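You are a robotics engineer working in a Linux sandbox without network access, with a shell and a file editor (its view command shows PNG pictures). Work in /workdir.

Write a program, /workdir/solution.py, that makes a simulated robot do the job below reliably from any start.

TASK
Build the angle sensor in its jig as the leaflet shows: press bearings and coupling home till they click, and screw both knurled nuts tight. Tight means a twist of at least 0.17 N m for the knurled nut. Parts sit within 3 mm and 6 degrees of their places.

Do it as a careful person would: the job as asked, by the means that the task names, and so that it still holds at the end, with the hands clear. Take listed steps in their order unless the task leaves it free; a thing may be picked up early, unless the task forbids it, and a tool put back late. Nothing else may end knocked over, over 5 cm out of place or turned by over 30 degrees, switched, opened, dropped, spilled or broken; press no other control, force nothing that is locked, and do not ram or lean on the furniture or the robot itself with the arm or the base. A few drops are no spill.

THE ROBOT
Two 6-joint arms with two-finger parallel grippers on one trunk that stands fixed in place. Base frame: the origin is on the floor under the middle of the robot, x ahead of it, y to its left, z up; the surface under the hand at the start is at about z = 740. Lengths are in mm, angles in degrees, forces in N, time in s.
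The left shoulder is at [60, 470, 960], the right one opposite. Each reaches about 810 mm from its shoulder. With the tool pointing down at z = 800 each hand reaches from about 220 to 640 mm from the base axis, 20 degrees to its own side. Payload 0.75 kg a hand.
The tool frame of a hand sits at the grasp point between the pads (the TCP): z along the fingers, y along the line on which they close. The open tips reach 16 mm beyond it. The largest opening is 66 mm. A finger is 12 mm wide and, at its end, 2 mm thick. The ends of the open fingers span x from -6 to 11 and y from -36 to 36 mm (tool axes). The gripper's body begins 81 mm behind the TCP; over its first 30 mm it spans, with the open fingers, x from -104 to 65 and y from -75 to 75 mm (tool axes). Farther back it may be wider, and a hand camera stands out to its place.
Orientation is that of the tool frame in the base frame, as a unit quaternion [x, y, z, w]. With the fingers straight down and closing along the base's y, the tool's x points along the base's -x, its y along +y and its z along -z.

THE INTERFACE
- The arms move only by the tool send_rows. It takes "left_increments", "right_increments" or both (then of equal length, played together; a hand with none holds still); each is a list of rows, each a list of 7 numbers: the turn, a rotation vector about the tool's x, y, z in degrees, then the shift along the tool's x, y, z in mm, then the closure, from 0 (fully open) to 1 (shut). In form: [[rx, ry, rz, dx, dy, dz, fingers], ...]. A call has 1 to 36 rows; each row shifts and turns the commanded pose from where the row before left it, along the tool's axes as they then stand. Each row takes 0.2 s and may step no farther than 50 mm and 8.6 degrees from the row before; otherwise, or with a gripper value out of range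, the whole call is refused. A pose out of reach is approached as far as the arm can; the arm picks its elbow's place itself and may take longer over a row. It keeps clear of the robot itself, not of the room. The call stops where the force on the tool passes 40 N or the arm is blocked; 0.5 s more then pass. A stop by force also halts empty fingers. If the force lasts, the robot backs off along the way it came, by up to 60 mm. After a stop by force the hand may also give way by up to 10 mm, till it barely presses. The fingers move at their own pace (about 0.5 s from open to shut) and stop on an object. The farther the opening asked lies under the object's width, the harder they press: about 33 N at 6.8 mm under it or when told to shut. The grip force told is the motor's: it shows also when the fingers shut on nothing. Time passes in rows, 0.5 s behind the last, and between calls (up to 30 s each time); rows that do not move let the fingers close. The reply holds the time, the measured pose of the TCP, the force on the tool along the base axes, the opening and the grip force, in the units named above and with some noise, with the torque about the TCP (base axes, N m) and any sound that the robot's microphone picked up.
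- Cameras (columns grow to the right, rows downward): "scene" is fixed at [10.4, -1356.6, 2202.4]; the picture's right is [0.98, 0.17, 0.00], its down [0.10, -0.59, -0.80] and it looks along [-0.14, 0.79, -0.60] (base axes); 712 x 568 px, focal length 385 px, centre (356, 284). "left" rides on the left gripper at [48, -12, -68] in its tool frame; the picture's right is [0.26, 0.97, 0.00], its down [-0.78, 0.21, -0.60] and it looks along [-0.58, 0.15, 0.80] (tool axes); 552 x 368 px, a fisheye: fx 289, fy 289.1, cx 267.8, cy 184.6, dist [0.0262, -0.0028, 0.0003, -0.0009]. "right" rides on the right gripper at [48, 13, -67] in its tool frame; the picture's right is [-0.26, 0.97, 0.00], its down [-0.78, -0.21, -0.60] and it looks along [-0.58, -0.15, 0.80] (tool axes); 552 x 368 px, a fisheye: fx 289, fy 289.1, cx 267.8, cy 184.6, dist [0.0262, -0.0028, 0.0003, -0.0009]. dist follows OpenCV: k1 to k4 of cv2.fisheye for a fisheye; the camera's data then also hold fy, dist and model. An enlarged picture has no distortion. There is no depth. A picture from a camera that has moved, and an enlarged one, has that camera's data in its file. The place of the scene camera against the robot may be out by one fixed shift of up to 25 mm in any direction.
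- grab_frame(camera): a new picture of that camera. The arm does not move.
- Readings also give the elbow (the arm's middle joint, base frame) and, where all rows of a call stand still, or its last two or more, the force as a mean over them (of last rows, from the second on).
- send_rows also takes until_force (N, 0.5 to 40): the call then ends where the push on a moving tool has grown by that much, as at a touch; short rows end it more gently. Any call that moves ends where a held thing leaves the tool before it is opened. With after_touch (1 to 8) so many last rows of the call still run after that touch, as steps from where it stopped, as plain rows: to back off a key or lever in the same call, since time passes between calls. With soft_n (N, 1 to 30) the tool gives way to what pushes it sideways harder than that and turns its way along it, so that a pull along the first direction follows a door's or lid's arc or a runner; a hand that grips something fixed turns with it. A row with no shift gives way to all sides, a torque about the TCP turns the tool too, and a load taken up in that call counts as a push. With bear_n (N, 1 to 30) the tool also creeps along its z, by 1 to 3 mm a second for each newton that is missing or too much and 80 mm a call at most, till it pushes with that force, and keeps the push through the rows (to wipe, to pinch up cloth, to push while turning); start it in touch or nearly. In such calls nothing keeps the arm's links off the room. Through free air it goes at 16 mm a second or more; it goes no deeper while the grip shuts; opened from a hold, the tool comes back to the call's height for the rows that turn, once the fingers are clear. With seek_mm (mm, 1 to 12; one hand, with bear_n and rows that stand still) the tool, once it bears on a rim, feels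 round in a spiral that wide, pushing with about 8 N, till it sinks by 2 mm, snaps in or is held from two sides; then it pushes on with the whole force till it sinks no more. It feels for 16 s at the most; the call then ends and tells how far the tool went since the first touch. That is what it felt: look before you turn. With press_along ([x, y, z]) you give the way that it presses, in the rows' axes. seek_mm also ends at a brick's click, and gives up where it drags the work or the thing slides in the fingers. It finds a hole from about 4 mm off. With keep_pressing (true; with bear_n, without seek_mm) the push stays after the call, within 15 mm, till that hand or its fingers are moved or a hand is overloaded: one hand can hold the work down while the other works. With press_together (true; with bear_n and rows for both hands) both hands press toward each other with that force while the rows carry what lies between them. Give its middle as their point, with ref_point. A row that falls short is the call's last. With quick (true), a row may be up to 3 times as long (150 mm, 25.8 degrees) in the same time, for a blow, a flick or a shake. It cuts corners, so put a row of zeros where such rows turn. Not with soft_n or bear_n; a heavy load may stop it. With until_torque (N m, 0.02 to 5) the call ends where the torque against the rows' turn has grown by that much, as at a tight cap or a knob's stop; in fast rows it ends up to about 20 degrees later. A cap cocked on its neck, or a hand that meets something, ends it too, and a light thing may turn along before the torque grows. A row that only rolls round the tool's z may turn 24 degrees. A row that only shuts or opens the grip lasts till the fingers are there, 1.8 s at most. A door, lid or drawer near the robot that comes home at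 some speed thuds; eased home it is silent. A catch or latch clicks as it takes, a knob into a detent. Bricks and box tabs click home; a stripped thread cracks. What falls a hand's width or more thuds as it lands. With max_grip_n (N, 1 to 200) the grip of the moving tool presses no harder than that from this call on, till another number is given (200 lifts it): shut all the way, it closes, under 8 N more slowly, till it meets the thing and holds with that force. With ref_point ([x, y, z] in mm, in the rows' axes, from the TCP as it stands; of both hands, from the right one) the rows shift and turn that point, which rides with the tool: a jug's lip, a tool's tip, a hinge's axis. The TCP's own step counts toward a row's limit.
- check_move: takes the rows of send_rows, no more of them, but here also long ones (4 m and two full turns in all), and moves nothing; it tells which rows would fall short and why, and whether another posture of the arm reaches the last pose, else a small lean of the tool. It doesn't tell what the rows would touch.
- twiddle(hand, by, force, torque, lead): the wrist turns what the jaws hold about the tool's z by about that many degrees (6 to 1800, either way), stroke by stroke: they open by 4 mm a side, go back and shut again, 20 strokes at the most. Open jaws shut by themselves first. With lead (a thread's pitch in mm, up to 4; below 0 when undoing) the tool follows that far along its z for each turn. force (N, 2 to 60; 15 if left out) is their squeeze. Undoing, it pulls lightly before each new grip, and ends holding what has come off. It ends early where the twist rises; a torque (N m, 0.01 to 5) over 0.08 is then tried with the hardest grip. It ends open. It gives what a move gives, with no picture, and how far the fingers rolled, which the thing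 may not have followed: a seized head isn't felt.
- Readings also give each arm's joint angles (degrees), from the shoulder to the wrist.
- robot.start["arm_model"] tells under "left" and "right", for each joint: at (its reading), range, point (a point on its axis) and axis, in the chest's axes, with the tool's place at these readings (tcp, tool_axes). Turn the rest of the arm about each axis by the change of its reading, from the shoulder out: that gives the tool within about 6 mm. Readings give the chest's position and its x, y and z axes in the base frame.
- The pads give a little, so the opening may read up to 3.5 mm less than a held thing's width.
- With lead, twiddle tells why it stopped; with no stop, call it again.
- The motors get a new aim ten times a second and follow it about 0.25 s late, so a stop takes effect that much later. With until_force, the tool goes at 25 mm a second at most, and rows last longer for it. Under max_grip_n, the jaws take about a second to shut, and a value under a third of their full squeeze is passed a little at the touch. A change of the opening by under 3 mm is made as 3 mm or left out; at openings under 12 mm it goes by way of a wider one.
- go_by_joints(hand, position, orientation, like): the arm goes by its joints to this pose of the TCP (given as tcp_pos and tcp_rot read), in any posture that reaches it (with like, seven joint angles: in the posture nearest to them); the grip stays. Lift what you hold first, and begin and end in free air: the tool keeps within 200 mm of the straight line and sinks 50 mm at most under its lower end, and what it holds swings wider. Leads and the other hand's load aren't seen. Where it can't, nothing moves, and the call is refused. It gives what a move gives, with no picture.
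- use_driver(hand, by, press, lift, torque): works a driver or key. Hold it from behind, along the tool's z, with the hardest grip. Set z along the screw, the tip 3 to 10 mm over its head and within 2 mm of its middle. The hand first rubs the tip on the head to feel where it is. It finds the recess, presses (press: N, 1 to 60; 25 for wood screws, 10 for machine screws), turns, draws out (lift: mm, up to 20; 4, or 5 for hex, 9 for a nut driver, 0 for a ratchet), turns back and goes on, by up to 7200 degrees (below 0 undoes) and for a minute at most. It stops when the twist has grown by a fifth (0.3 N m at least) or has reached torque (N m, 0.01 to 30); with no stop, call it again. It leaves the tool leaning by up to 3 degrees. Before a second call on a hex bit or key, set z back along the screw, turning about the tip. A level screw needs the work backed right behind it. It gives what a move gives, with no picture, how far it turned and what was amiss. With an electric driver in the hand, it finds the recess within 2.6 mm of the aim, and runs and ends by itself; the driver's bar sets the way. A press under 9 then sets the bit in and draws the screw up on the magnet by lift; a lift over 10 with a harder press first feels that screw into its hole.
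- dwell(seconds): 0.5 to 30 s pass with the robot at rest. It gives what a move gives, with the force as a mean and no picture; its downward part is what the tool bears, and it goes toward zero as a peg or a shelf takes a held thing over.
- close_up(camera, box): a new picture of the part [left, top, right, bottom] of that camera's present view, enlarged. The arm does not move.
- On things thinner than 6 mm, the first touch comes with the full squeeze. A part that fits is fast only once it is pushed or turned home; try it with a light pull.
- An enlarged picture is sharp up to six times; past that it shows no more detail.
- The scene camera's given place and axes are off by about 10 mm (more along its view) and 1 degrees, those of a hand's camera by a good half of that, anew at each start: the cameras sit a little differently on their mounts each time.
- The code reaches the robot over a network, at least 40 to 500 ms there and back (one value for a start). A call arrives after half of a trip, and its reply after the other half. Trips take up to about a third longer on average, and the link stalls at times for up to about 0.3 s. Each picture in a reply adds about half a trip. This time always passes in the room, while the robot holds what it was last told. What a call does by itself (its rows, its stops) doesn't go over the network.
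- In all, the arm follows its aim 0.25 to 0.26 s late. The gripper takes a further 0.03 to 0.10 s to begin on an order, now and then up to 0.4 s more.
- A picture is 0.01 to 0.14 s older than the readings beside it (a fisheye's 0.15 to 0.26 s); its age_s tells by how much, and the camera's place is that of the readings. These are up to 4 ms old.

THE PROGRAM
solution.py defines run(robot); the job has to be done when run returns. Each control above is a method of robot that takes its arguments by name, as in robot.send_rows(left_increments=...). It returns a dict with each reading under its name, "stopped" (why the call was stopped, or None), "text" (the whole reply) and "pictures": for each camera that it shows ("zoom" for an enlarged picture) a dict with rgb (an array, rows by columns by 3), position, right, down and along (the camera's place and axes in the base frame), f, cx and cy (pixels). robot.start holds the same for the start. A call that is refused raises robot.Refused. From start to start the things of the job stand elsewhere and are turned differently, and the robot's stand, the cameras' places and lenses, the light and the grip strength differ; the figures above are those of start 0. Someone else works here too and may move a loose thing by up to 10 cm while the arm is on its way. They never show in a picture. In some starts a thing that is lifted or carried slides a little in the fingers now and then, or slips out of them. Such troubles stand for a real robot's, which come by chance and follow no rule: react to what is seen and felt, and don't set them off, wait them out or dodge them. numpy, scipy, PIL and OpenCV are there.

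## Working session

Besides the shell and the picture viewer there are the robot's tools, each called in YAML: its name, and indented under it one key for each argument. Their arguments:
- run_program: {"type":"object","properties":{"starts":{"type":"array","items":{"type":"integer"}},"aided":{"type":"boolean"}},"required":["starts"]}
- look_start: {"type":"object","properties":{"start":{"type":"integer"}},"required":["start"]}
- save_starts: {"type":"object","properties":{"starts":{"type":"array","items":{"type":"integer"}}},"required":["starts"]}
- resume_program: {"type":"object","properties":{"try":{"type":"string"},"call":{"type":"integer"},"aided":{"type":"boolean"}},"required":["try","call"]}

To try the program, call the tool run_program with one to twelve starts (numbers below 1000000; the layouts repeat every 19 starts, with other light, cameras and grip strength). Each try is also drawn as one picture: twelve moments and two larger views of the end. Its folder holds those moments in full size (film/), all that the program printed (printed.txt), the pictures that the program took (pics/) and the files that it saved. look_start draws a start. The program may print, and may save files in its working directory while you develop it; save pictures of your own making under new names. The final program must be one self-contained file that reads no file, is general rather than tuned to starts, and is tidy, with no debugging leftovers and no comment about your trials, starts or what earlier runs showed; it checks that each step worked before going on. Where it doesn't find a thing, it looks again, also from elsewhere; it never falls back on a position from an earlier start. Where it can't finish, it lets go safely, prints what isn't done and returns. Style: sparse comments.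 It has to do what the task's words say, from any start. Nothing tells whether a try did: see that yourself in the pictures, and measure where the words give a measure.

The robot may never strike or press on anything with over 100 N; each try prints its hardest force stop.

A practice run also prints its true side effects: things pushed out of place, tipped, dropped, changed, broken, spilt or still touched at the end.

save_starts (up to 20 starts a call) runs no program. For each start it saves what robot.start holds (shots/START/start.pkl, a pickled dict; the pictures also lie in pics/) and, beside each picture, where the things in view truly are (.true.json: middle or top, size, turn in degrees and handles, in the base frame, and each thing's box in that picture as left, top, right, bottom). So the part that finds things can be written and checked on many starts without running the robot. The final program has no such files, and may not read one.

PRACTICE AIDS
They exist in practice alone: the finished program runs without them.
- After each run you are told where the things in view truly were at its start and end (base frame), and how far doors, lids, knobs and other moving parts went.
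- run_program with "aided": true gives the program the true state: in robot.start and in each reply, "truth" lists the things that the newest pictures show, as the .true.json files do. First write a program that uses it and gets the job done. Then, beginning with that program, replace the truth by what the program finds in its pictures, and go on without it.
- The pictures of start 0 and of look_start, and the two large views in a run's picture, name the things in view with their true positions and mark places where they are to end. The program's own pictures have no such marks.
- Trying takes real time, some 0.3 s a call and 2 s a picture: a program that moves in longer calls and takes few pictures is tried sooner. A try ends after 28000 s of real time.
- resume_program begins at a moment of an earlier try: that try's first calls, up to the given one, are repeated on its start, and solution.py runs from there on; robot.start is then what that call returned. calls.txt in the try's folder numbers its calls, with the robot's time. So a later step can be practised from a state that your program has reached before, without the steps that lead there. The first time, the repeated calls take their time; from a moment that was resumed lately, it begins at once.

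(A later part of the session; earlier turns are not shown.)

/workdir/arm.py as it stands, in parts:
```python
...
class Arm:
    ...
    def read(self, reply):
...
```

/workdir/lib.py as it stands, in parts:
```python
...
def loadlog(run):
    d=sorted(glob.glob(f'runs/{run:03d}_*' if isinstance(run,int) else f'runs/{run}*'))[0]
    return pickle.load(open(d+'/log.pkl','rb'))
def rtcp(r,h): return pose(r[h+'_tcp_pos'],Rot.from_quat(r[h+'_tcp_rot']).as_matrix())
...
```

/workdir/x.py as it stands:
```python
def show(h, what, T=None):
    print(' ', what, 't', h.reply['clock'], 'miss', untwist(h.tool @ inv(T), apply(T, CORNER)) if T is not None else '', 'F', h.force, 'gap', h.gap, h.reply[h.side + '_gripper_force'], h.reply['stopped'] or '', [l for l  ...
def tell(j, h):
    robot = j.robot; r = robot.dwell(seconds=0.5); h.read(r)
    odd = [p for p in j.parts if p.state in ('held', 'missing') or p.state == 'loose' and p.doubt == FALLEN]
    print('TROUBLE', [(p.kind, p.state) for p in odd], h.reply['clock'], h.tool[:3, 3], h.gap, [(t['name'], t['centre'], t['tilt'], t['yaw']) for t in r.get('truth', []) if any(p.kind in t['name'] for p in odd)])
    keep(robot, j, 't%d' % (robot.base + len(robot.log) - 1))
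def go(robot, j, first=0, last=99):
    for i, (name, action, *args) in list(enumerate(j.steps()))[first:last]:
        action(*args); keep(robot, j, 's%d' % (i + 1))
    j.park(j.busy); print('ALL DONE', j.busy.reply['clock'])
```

```bash
cd /workdir; for d in runs/038*; do echo $d; grep -h 'Once more\|TROUBLE\|^found\|Error\|Lost\|ALL DONE' $d/out.txt | cut -c1-260; done
```

```text
runs/038_start10
Once more, since stopped in row 8 (left hand): the held thing left the tool; the commanded pose is now the measured one
TROUBLE [('coil', 'missing')] 115.9 [435.07 267.47 943.78] 0.0 [('red coil', [415.0, 286.0, 759.0], 90, -7.0), ('yellow coil', [488.0, 317.0, 759.0], 0, -101.0), ('blue coil', [427.0, 328.0, 759.0], 0, -101.0), ('red coil', [462.0, 183.0, 759.0], 0, -101.0), (
found coil 0.23471528373232772 (array([467.23, 207.53, 746.09]), array([ 0.01, -0.03,  1.  ]))
found coil 0.27132651659528356 (array([468.76, 206.36, 745.81]), array([-0.01, -0.01,  1.  ]))
found coil 0.5970828891098294 (array([427.23, 283.48, 758.42]), array([ 0.11,  0.99, -0.01]))
Once more, since the pillar is not on its seat
TROUBLE [('pillar', 'missing')] 525.3 [546.24  53.91 870.21] 22.0 [('white pillar', [493.0, -333.0, 767.0], 0, -99.0), ('white pillar', [541.0, 64.0, 781.0], 0, -22.0)]
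found pillar 0.5458497022349679 (array([549.73,  57.05, 760.11]), array([ 0.02, -0.01,  1.  ]))
Once more, since stopped in row 5 (right hand): the held thing left the tool; the commanded pose is now the measured one
TROUBLE [('nut', 'missing')] 716.0 [ 411.71 -392.1   852.4 ] 0.0 []
found nut 0.5577930976919181 (array([ 509.87, -244.06,  746.13]), array([-0.  , -0.01,  1.  ]))
Once more, since the plate does not look as it should
TROUBLE [('nut', 'held')] 754.3 [549.05  52.93 865.51] 24.8 [('knurled nut', [357.0, -379.0, 747.0], 180, 20.0), ('knurled nut', [386.0, -381.0, 747.0], 0, -27.0)]
Once more, since the nut has to be taken anew
TROUBLE [('nut', 'loose')] 770.2 [ 463.37 -259.31  802.92] 40.0 [('knurled nut', [355.0, -379.0, 747.0], 180, 18.0), ('knurled nut', [372.0, -401.0, 747.0], 3, -109.0)]
Once more, since the plate does not look as it should
TROUBLE [('nut', 'held')] 795.5 [546.59  52.7  865.17] 24.8 [('knurled nut', [355.0, -378.0, 747.0], 180, 18.0), ('knurled nut', [370.0, -398.0, 747.0], 0, -107.0)]
Once more, since the nut has to be taken anew
TROUBLE [('nut', 'loose')] 811.2 [ 466.54 -261.73  802.47] 40.0 [('knurled nut', [355.0, -378.0, 747.0], 180, 18.0), ('knurled nut', [371.0, -406.0, 750.0], 30, -121.0)]
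Once more, since the nut has to be taken anew
TROUBLE [('nut', 'loose')] 835.5 [ 465.26 -265.81  801.34] 40.0 [('knurled nut', [355.0, -380.0, 747.0], 180, 18.0), ('knurled nut', [362.0, -410.0, 747.0], 0, -118.0)]
Once more, since the plate does not look as it should
TROUBLE [('nut', 'held')] 861.1 [548.79  51.28 865.28] 24.8 [('knurled nut', [355.0, -380.0, 747.0], 180, 18.0), ('knurled nut', [359.0, -411.0, 747.0], 0, -119.0)]
Once more, since the nut has to be taken anew
TROUBLE [('nut', 'loose')] 874.0 [ 466.68 -263.45  799.24] 40.0 [('knurled nut', [348.0, -381.0, 747.0], 180, 9.0), ('knurled nut', [359.0, -411.0, 747.0], 0, -119.0)]
    raise Lost('it went wrong too often')
<run_path>.Lost: it went wrong too often
runs/038_start11
Once more, since stopped in row 5 (right hand): the held thing left the tool; the commanded pose is now the measured one
TROUBLE [('rotor', 'missing')] 390.2 [ 641.16 -213.28  959.74] 0.0 [('sensor rotor', [647.0, -213.0, 784.0], 0, -110.0)]
found rotor 0.5643640393665358 (array([ 650.21, -209.97,  746.36]), array([-0.01,  0.  ,  1.  ]))
Once more, since stopped in row 5 (left hand): the held thing left the tool; the commanded pose is now the measured one
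TROUBLE [('bearing', 'missing')] 640.4 [616.57 276.13 816.61] 0.0 [('bearing bridge', [539.0, 0.0, 808.0], 0, -90.0), ('ball bearing', [640.0, 267.0, 750.0], 0, -98.0)]
found bearing 0.3029115260019563 (array([798.  , 102.61, 754.98]), array([0.57, 0.82, 0.03]))
found bearing 0.7211691315590104 (array([631.86, 269.01, 743.7 ]), array([-0.01, -0.  ,  1.  ]))
ALL DONE 1282.5
runs/038_start12
Once more, since the bearing has to be taken anew
TROUBLE [('bearing', 'loose')] 88.4 [358.48 248.83 792.66] 44.6 [('bearing bridge', [692.0, -286.0, 752.0], 0, -96.0), ('ball bearing', [370.0, 255.0, 744.0], 0, -74.0), ('ball bearing', [580.0, 208.0, 750.0], 0, -86.0)]
Once more, since the bearing has to be taken anew
TROUBLE [('bearing', 'loose')] 120.5 [357.01 248.5  790.6 ] 44.8 [('bearing bridge', [692.0, -286.0, 752.0], 0, -96.0), ('ball bearing', [369.0, 255.0, 744.0], 0, -74.0), ('ball bearing', [580.0, 208.0, 750.0], 0, -86.0)]
Once more, since the coil is not where it was
TROUBLE [('coil', 'missing')] 278.5 [441.24 308.49 824.22] 40.3 [('yellow coil', [509.0, 312.0, 759.0], 0, -86.0), ('blue coil', [475.0, 252.0, 759.0], 0, -87.0), ('red coil', [518.0, 176.0, 759.0], 0, -86.0), ('yellow coil', [576.0, -1.0, 773.0], 0, -25.0), (
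found coil 0.6742462457188673 (array([467.98, 247.92, 745.87]), array([-0.01,  0.01,  1.  ]))
Once more, since stopped in row 7 (right hand): the held thing left the tool; the commanded pose is now the measured one
TROUBLE [('rotor', 'missing')] 473.8 [ 618.43 -191.57  964.84] 0.0 [('sensor rotor', [629.0, -209.0, 784.0], 0, -95.0)]
found rotor 0.4790266082401811 (array([ 637.16, -215.05,  746.12]), array([-0.,  0.,  1.]))
Once more, since the coupling would not go home
TROUBLE [('coupling', 'held')] 1302.1 [542.14  -8.21 852.44] 22.3 [('shaft coupling', [538.0, -1.0, 838.0], 6, -135.0)]
Once more, since the plate does not look as it should
TROUBLE [('coupling', 'held')] 1309.1 [539.86  -8.49 855.34] 22.3 [('shaft coupling', [535.0, -2.0, 840.0], 5, -135.0)]
Once more, since the plate does not look as it should
TROUBLE [('coupling', 'held')] 1317.3 [542.77  -9.46 858.78] 22.3 [('shaft coupling', [537.0, -3.0, 844.0], 1, -120.0)]
Once more, since the plate does not look as it should
TROUBLE [('coupling', 'held')] 1324.5 [543.73 -10.66 859.96] 22.1 [('shaft coupling', [537.0, -4.0, 845.0], 1, -120.0)]
Once more, since the coupling would not go in
TROUBLE [('coupling', 'held')] 1399.0 [544.7   -4.53 857.54] 22.1 [('shaft coupling', [540.0, 1.0, 843.0], 0, -120.0)]
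ALL DONE 1426.1
runs/038_start13
Once more, since the bearing is not where it was
TROUBLE [('bearing', 'missing')] 54.5 [662.84 331.84 812.62] 43.9 [('bearing bridge', [590.0, -267.0, 752.0], 0, -86.0), ('ball bearing', [636.0, 290.0, 750.0], 0, -98.0), ('ball bearing', [659.0, 250.0, 750.0], 0, -95.0)]
found bearing 0.3760823869421623 (array([682.51, 343.97, 745.86]), array([0., 0., 1.]))
found bearing 0.737129822388348 (array([634.29, 291.01, 745.86]), array([-0.01,  0.01,  1.  ]))
ALL DONE 1272.8
runs/038_start14
Once more, since the coupling does not sit right
TROUBLE [('coupling', 'loose')] 1291.1 [540.76  -2.97 874.89] 29.4 [('shaft coupling', [539.0, -1.0, 835.0], 7, -148.0)]
Once more, since the plate does not look as it should
TROUBLE [('coupling', 'held')] 1315.3 [535.39  -8.71 856.04] 22.4 [('shaft coupling', [535.0, -3.0, 842.0], 0, -149.0)]
Once more, since the plate does not look as it should
TROUBLE [('coupling', 'held')] 1327.5 [543.1  -13.4  866.12] 22.4 [('shaft coupling', [540.0, -4.0, 852.0], 12, -100.0)]
Once more, since the plate does not look as it should
TROUBLE [('coupling', 'held')] 1337.1 [543.98  -6.05 884.61] 22.4 [('shaft coupling', [541.0, 0.0, 870.0], 1, -120.0)]
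Once more, since the plate does not look as it should
TROUBLE [('coupling', 'held')] 1345.5 [544.1   -6.89 882.64] 22.4 [('shaft coupling', [540.0, -1.0, 868.0], 0, -120.0)]
Once more, since the plate does not look as it should
TROUBLE [('coupling', 'held')] 1353.8 [542.19  -6.97 877.72] 22.4 [('shaft coupling', [538.0, -1.0, 863.0], 0, -120.0)]
Once more, since the plate does not look as it should
TROUBLE [('coupling', 'held')] 1362.1 [543.83  -6.7  880.42] 22.4 [('shaft coupling', [540.0, -1.0, 866.0], 0, -120.0)]
Once more, since the plate does not look as it should
TROUBLE [('coupling', 'held')] 1370.6 [543.09  -7.07 876.72] 22.4 [('shaft coupling', [539.0, -1.0, 862.0], 0, -120.0)]
    raise Lost('it went wrong too often')
<run_path>.Lost: it went wrong too often
runs/038_start15
Once more, since the coil is not where it was
TROUBLE [('coil', 'missing')] 253.0 [503.47 347.62 823.75] 40.3 [('red coil', [559.0, -32.0, 773.0], 0, -48.0), ('yellow coil', [567.0, 338.0, 759.0], 0, -93.0), ('blue coil', [518.0, 283.0, 759.0], 0, -92.0), ('red coil', [560.0, 202.0, 759.0], 0, -93.0), ('y
found coil 0 False
found coil 0.6090149586169775 (array([520.21, 285.83, 746.07]), array([-0.02, -0.  ,  1.  ]))
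Once more, since the pillar is not on its seat
TROUBLE [('pillar', 'missing')] 655.5 [535.56  63.97 869.79] 21.8 [('white pillar', [541.0, 64.0, 781.0], 0, -11.0)]
found pillar 0.6174285866077905 (array([538.34,  66.87, 760.07]), array([ 0.01, -0.01,  1.  ]))
Once more, since the coupling would not go home
TROUBLE [('coupling', 'held')] 1595.7 [536.75  -0.37 860.27] 22.5 [('shaft coupling', [541.0, 2.0, 849.0], 12, 10.0)]
ALL DONE 1652.1
runs/038_start16
Once more, since the coupling does not sit right
TROUBLE [('coupling', 'loose')] 1244.9 [557.79 -14.78 869.77] 29.5 [('shaft coupling', [539.0, 0.0, 836.0], 7, -155.0)]
Once more, since the coupling would not go home
TROUBLE [('coupling', 'held')] 1291.2 [551.22 -13.54 853.1 ] 22.3 [('shaft coupling', [537.0, 0.0, 841.0], 4, -165.0)]
Once more, since stopped in row 6 (right hand): the arm was blocked; the commanded pose is now the measured one
TROUBLE [('coupling', 'held')] 1299.2 [539.81 -22.62 868.93] 22.3 [('shaft coupling', [525.0, -10.0, 855.0], 3, -168.0)]
Once more, since the coupling has to be taken anew
TROUBLE [('coupling', 'loose')] 1317.3 [ 466.55 -262.1   804.9 ] 38.4 [('shaft coupling', [453.0, -254.0, 759.0], 0, 91.0)]
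Once more, since the plate does not look as it should
TROUBLE [('coupling', 'held')] 1352.4 [551.17 -11.3  875.26] 23.0 [('shaft coupling', [535.0, 3.0, 863.0], 1, 34.0)]
Once more, since the plate does not look as it should
TROUBLE [('coupling', 'held')] 1360.4 [553.02 -14.04 875.56] 23.0 [('shaft coupling', [537.0, 1.0, 863.0], 1, 35.0)]
Once more, since the plate does not look as it should
TROUBLE [('coupling', 'held')] 1368.3 [552.19 -14.28 874.25] 23.0 [('shaft coupling', [536.0, 0.0, 862.0], 1, 35.0)]
Once more, since the plate does not look as it should
TROUBLE [('coupling', 'held')] 1376.1 [552.64 -14.23 874.58] 23.0 [('shaft coupling', [536.0, 1.0, 863.0], 0, 34.0)]
    raise Lost('it went wrong too often')
<run_path>.Lost: it went wrong too often
runs/038_start17
Once more, since the coil is not where it was
TROUBLE [('coil', 'missing')] 180.9 [511.14 383.79 822.69] 40.5 [('red coil', [557.0, -30.0, 773.0], 0, -15.0), ('yellow coil', [590.0, 379.0, 759.0], 0, -76.0), ('blue coil', [461.0, 351.0, 759.0], 0, -63.0), ('red coil', [578.0, 258.0, 759.0], 0, -63.0), ('y
found coil 0.5736779894398757 (array([587.68, 379.18, 745.86]), array([-0.01, -0.  ,  1.  ]))
Once more, since the coupling would not go home
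TROUBLE [('coupling', 'held')] 1487.3 [545.87 -10.56 853.99] 22.5 [('shaft coupling', [537.0, -2.0, 840.0], 6, -13.0)]
Once more, since the coupling has slid in the fingers
TROUBLE [('coupling', 'held')] 1500.2 [544.4   -4.21 854.46] 22.0 [('shaft coupling', [538.0, -1.0, 840.0], 4, -34.0)]
Once more, since the coupling has to be taken anew
TROUBLE [('coupling', 'loose')] 1517.7 [ 474.96 -272.04  807.97] 38.2 [('shaft coupling', [461.0, -268.0, 759.0], 0, -126.0)]
Once more, since the plate does not look as it should
TROUBLE [('coupling', 'held')] 1552.4 [543.29  -4.72 876.66] 22.8 [('shaft coupling', [537.0, -1.0, 861.0], 1, -56.0)]
Once more, since the plate does not look as it should
TROUBLE [('coupling', 'held')] 1562.6 [543.76  -6.47 876.14] 22.8 [('shaft coupling', [537.0, -3.0, 861.0], 1, -56.0)]
Once more, since the plate does not look as it should
TROUBLE [('coupling', 'held')] 1574.6 [545.53  -6.29 878.34] 22.8 [('shaft coupling', [538.0, -1.0, 863.0], 0, -31.0)]
Once more, since the plate does not look as it should
TROUBLE [('coupling', 'held')] 1584.8 [543.94  -5.79 875.8 ] 22.8 [('shaft coupling', [536.0, -1.0, 861.0], 1, -31.0)]
Once more, since the plate does not look as it should
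TROUBLE [('coupling', 'held')] 1595.1 [545.63  -5.59 877.52] 22.8 [('shaft coupling', [538.0, -1.0, 862.0], 0, -31.0)]
    raise Lost('it went wrong too often')
<run_path>.Lost: it went wrong too often
runs/038_start6
Once more, since the coil is not where it was
TROUBLE [('coil', 'missing')] 347.5 [539.43 192.99 791.93] 40.5 [('red coil', [559.0, -31.0, 773.0], 0, -50.0), ('yellow coil', [505.0, -1.0, 773.0], 0, -60.0), ('blue coil', [522.0, -31.0, 773.0], 0, -69.0), ('red coil', [571.0, 259.0, 759.0], 0, -115.0), ('y
found coil 0.673824371249278 (array([582.43, 268.49, 745.93]), array([0.01, 0.  , 1.  ]))
Once more, since the coupling would not go home
TROUBLE [('coupling', 'held')] 1337.9 [533.58 -10.86 852.13] 22.7 [('shaft coupling', [538.0, -2.0, 839.0], 7, -114.0)]
Once more, since the coupling has slid in the fingers
TROUBLE [('coupling', 'held')] 1348.9 [534.03  -5.93 853.59] 22.5 [('shaft coupling', [539.0, -1.0, 839.0], 2, -152.0)]
Once more, since the plate does not look as it should
TROUBLE [('coupling', 'held')] 1358.6 [537.16  -7.13 876.9 ] 22.5 [('shaft coupling', [541.0, -1.0, 862.0], 0, -133.0)]
Once more, since the plate does not look as it should
TROUBLE [('coupling', 'held')] 1367.4 [535.97  -6.08 877.74] 22.5 [('shaft coupling', [540.0, 0.0, 863.0], 0, -132.0)]
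Once more, since the plate does not look as it should
TROUBLE [('coupling', 'held')] 1376.3 [535.65  -6.21 882.05] 22.5 [('shaft coupling', [540.0, 0.0, 867.0], 0, -133.0)]
Once more, since the plate does not look as it should
TROUBLE [('coupling', 'held')] 1385.3 [534.59  -7.69 876.98] 22.5 [('shaft coupling', [539.0, -1.0, 862.0], 0, -132.0)]
Once more, since the plate does not look as it should
TROUBLE [('coupling', 'held')] 1394.2 [535.52  -5.85 881.3 ] 22.5 [('shaft coupling', [540.0, 0.0, 866.0], 0, -132.0)]
Once more, since the plate does not look as it should
TROUBLE [('coupling', 'held')] 1403.3 [535.99  -6.35 879.02] 22.5 [('shaft coupling', [540.0, 0.0, 864.0], 0, -132.0)]
    raise Lost('it went wrong too often')
<run_path>.Lost: it went wrong too often
runs/038_start7
Once more, since stopped in row 23 (left hand): the held thing left the tool; the commanded pose is now the measured one
TROUBLE [('bearing', 'missing')] 88.6 [536.56  10.82 849.58] 0.0 [('bearing bridge', [573.0, -252.0, 752.0], 0, -73.0), ('ball bearing', [540.0, 0.0, 766.0], 0, -55.0), ('ball bearing', [672.0, 298.0, 750.0], 0, -69.0)]
found bearing 0.4034070580611643 (array([667.02, 353.63, 761.1 ]), array([0.93, 0.36, 0.01]))
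found bearing 0.5460255435099047 (array([557.62,  29.32, 775.26]), array([ 0.3 ,  0.95, -0.02]))
    raise Lost('there is no way to take the %s' % kind)
<run_path>.Lost: there is no way to take the bearing
runs/038_start8
Once more, since the pillar has to be taken anew
TROUBLE [('pillar', 'loose')] 496.0 [ 437.76 -260.69  815.46] 30.5 [('white pillar', [592.0, -346.0, 767.0], 0, -92.0), ('white pillar', [430.0, -266.0, 761.0], 0, 164.0)]
Once more, since the coupling would not go home
TROUBLE [('coupling', 'held')] 1314.0 [545.52  -4.29 848.85] 22.3 [('shaft coupling', [537.0, -2.0, 838.0], 7, -120.0)]
Once more, since the plate does not look as it should
TROUBLE [('coupling', 'held')] 1322.0 [541.26  -3.5  853.57] 22.4 [('shaft coupling', [534.0, -2.0, 843.0], 6, -135.0)]
Once more, since the coupling does not sit right
TROUBLE [('coupling', 'loose')] 1366.0 [549.69  -1.05 868.51] 29.7 [('shaft coupling', [540.0, 0.0, 835.0], 5, -120.0)]
Once more, since the coupling has slid in the fingers
TROUBLE [('coupling', 'held')] 1389.0 [547.76  -4.69 849.  ] 22.3 [('shaft coupling', [536.0, -1.0, 838.0], 5, -145.0)]
Once more, since stopped in row 16 (right hand): the held thing left the tool; the commanded pose is now the measured one
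TROUBLE [('coupling', 'missing')] 1398.8 [ 493.14 -156.14  951.25] 0.0 [('shaft coupling', [500.0, -169.0, 837.0], 5, 138.0)]
found coupling 0.39875135649962284 (array([578.67, -69.38, 772.07]), array([ 1.  , -0.  , -0.01]))
found coupling 0.34368571155733746 (array([492.07, -72.76, 759.96]), array([ 0.13, -0.99, -0.01]))
found coupling 0.41002358336317857 (array([546.82, -85.63, 759.79]), array([ 0.02, -1.  , -0.  ]))
found coupling 0.388267326998818 (array([ 489.26, -168.78,  752.22]), array([ 0.95, -0.32,  0.01]))
found coupling 0.3116267386330116 (array([596.  , -74.27, 759.78]), array([ 0.34, -0.94, -0.01]))
found coupling 0.45367330238723685 (array([ 598.92, -103.32,  759.87]), array([-0.03,  1.  ,  0.05]))
    raise Lost('there is no way to take the %s' % kind)
<run_path>.Lost: there is no way to take the coupling
runs/038_start9
Once more, since the coil is not where it was
TROUBLE [('coil', 'missing')] 104.5 [451.4  274.1  822.62] 40.7 [('red coil', [468.0, 226.0, 759.0], 0, -114.0), ('yellow coil', [522.0, 325.0, 759.0], 0, -100.0), ('blue coil', [461.0, 336.0, 759.0], 0, -100.0), ('red coil', [498.0, 191.0, 759.0], 0, -100.0),
found coil 0.6420989536448379 (array([471.36, 225.31, 745.76]), array([-0.01,  0.01,  1.  ]))
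Once more, since the fingers missed the rotor
TROUBLE [('rotor', 'missing')] 386.9 [ 569.57 -227.73  808.4 ] 23.9 [('sensor rotor', [610.0, -222.0, 784.0], 0, -81.0)]
found rotor 0.5547314457542594 (array([ 605.21, -221.19,  750.87]), array([-0.01,  0.  ,  1.  ]))
Once more, since the fingers missed the rotor
TROUBLE [('rotor', 'missing')] 427.3 [ 561.91 -216.5   792.56] 23.9 [('sensor rotor', [610.0, -222.0, 784.0], 0, -81.0)]
found rotor 0.5190759968804514 (array([ 605.66, -221.23,  750.2 ]), array([-0.01,  0.  ,  1.  ]))
Once more, since stopped in row 3 (right hand): the held thing left the tool; the commanded pose is now the measured one
TROUBLE [('rotor', 'missing')] 492.9 [437.58 -84.43 856.29] 0.0 [('sensor rotor', [435.0, -42.0, 772.0], 30, -47.0), ('rotor parts holder', [617.0, -292.0, 748.0], 0, -80.0)]
found rotor 0.4183168762671289 (array([755.48, -84.46, 743.1 ]), array([0.56, 0.07, 0.82]))
found rotor 0.4262324538719681 (array([446.09, -33.87, 742.43]), array([-0.45, -0.24,  0.86]))
Once more, since the coupling would not go home
TROUBLE [('coupling', 'held')] 1351.7 [529.07  -1.44 858.78] 22.4 [('shaft coupling', [538.0, -2.0, 845.0], 15, -136.0)]
Once more, since the coupling has to be taken anew
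TROUBLE [('coupling', 'loose')] 1369.6 [ 446.04 -255.96  797.05] 38.4 [('shaft coupling', [451.0, -260.0, 753.0], 0, 143.0)]
Once more, since the coupling does not sit right
TROUBLE [('coupling', 'loose')] 1432.9 [533.24   0.23 873.44] 28.9 [('shaft coupling', [539.0, -1.0, 835.0], 6, 72.0)]
Once more, since the coupling has slid in the fingers
TROUBLE [('coupling', 'held')] 1459.7 [532.26  -3.27 856.66] 22.4 [('shaft coupling', [538.0, -1.0, 840.0], 2, 22.0)]
Once more, since the coupling has to be taken anew
TROUBLE [('coupling', 'loose')] 1477.0 [ 450.6  -264.11  801.4 ] 38.4 [('shaft coupling', [451.0, -261.0, 753.0], 0, 103.0)]
Once more, since the coupling would not go home
TROUBLE [('coupling', 'held')] 1535.7 [539.42 -14.87 855.21] 22.4 [('shaft coupling', [537.0, -3.0, 840.0], 7, 80.0)]
ALL DONE 1579.8
```

```bash
cd /workdir; cat > cp.py <<'EOF'
from lib import *
import sys
for run in sys.argv[1:]:
    L=loadlog(run); out=open(glob.glob('runs/%s'%run)[0]+'/out.txt').read()
    if 'MOUNT coupling' not in out: continue
    out=out[out.index('MOUNT coupling'):].split('\n'); pushes=[]
    for l in out:
        if l.startswith('Once'): break
        if l.startswith('  push'): pushes.append((l.split()[1],float(l.split()[3])))
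    clocks={r.get('clock'):i for i,(n,kw,r,c) in enumerate(L) if 'clock' in r}
    if not pushes: print(run,'no push'); continue
    r=L[clocks[pushes[0][1]]-1][2]; z=rtcp(r,'right')[:3,2]
    print(run,'head %.0f tilt %.0f grip %.0f'%(np.degrees(np.arctan2(z[1],z[0])),np.degrees(np.arccos(-z[2])),r['right_gripper_force']),end=' | ')
    for f,t in [('0',r['clock'])]+pushes:
        r=L[clocks[t]][2]; c=[x for x in r['truth'] if 'coupl' in x['name']][0]
        print('%s:%d,%d,%d/%d F%.0f%s'%(f,c['centre'][0]-540,c['centre'][1],c['centre'][2]-773,c['tilt'],r['right_contact_force'][2],'*' if 'snap' in r['text'] else ''),end=' ')
    print()
EOF
python cp.py $(ls runs | grep ^038)
```

```text
038_start11 head 29 tilt 40 grip 32 | 0:0,0,68/0 F9 6:0,0,67/1 F7 12:0,0,67/1 F12 18:0,0,66/1 F16 23:-1,-1,62/6 F18* 
038_start12 head 30 tilt 39 grip 33 | 0:1,1,69/0 F7 6:0,0,68/0 F6 12:0,0,67/0 F12 18:0,-1,67/0 F16 23:0,-1,66/0 F18 27:-1,-1,66/3 F22 31:-1,-1,64/6 F25 34:-1,-1,64/6 F28 
038_start13 head 65 tilt 42 grip 33 | 0:1,2,70/3 F6 6:1,0,68/4 F6 12:1,0,68/4 F12 18:0,0,66/3 F17 23:0,-1,62/4 F18* 
038_start14 head 19 tilt 45 grip 33 | 0:1,1,70/2 F8 6:0,0,68/3 F7 12:0,0,67/3 F13 18:-1,0,66/1 F17 23:-1,0,66/0 F20 27:-2,-1,63/7 F22 31:-2,-1,62/7 F26* 
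038_start15 head 59 tilt 40 grip 32 | 0:0,0,68/0 F7 6:0,0,68/0 F6 12:0,-1,67/3 F13 18:-1,-2,66/12 F20 23:-1,-2,66/12 F22 27:-1,-2,66/12 F26 31:-1,-2,66/12 F28 34:-1,-2,66/12 F33 
038_start16 head 56 tilt 39 grip 29 | 0:0,1,69/1 F5 6:0,0,68/1 F8 12:-1,0,67/0 F12 18:-1,0,67/1 F16 23:-1,-1,66/3 F19 27:-1,-1,63/8 F21* 
038_start17 head 56 tilt 38 grip 33 | 0:1,0,69/0 F7 6:0,0,68/0 F6 12:0,0,67/1 F11 18:0,0,66/2 F16 23:-1,-1,64/7 F22 27:-1,-1,64/7 F26 31:-1,-1,64/7 F28 34:-1,-1,64/7 F30 
038_start6 head 63 tilt 42 grip 33 | 0:1,1,70/1 F7 6:0,0,68/2 F6 12:0,0,67/0 F12 18:-1,0,66/0 F16 23:-1,-1,64/7 F19 27:-1,-1,64/8 F25 31:-1,-1,64/8 F29 34:-1,-1,64/8 F32 
038_start8 head 44 tilt 39 grip 31 | 0:0,1,68/1 F7 6:-1,0,67/0 F5 12:-1,0,67/0 F12 18:-1,0,67/0 F15 23:-1,0,66/1 F18 27:-1,-1,66/3 F22 31:-2,-1,64/7 F24 34:-2,-1,64/8 F27 
038_start9 head 26 tilt 42 grip 33 | 0:0,-1,69/0 F6 6:-2,-2,68/6 F6 12:-2,-2,67/8 F12 18:-3,-2,66/14 F21 23:-3,-2,66/14 F24 27:-3,-2,66/14 F27 31:-3,-2,66/14 F30 34:-3,-2,66/14 F30 
```

```bash
cd /workdir; ls; wc -l vis.py parts.py arm.py hand.py plan.py task.py dev.py x.py e.py; cat mk.sh
```

```text
arm.py
c3.py
ck_t56.pkl
cp.py
dbg.py
dev.py
e.py
e1.py
e2.py
e3.py
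e4.py
e5.py
e6.py
e7.py
e8.py
e9.py
exlib.py
hand.py
k1.py
k2.py
k3.py
k4.py
kin.py
lay.py
lib.py
mk.sh
mont.py
mv.py
o.sh
old
p1.py
p2.py
parts.py
pics
plan.py
q1.py
q2.py
q3.py
q4.py
q5.py
q6.py
q7.py
q8.py
runs
sh.py
shots
solution.py
st.py
start0
t1.pkl
t1.py
t2.pkl
t2.py
t3.py
t9.py
task.py
vis.py
x.py
  342 vis.py
   83 parts.py
  137 arm.py
  223 hand.py
   39 plan.py
  546 task.py
   44 dev.py
   11 x.py
    6 e.py
 1431 total
cat vis.py parts.py arm.py hand.py plan.py dev.py x.py task.py $1 > solution.py
```

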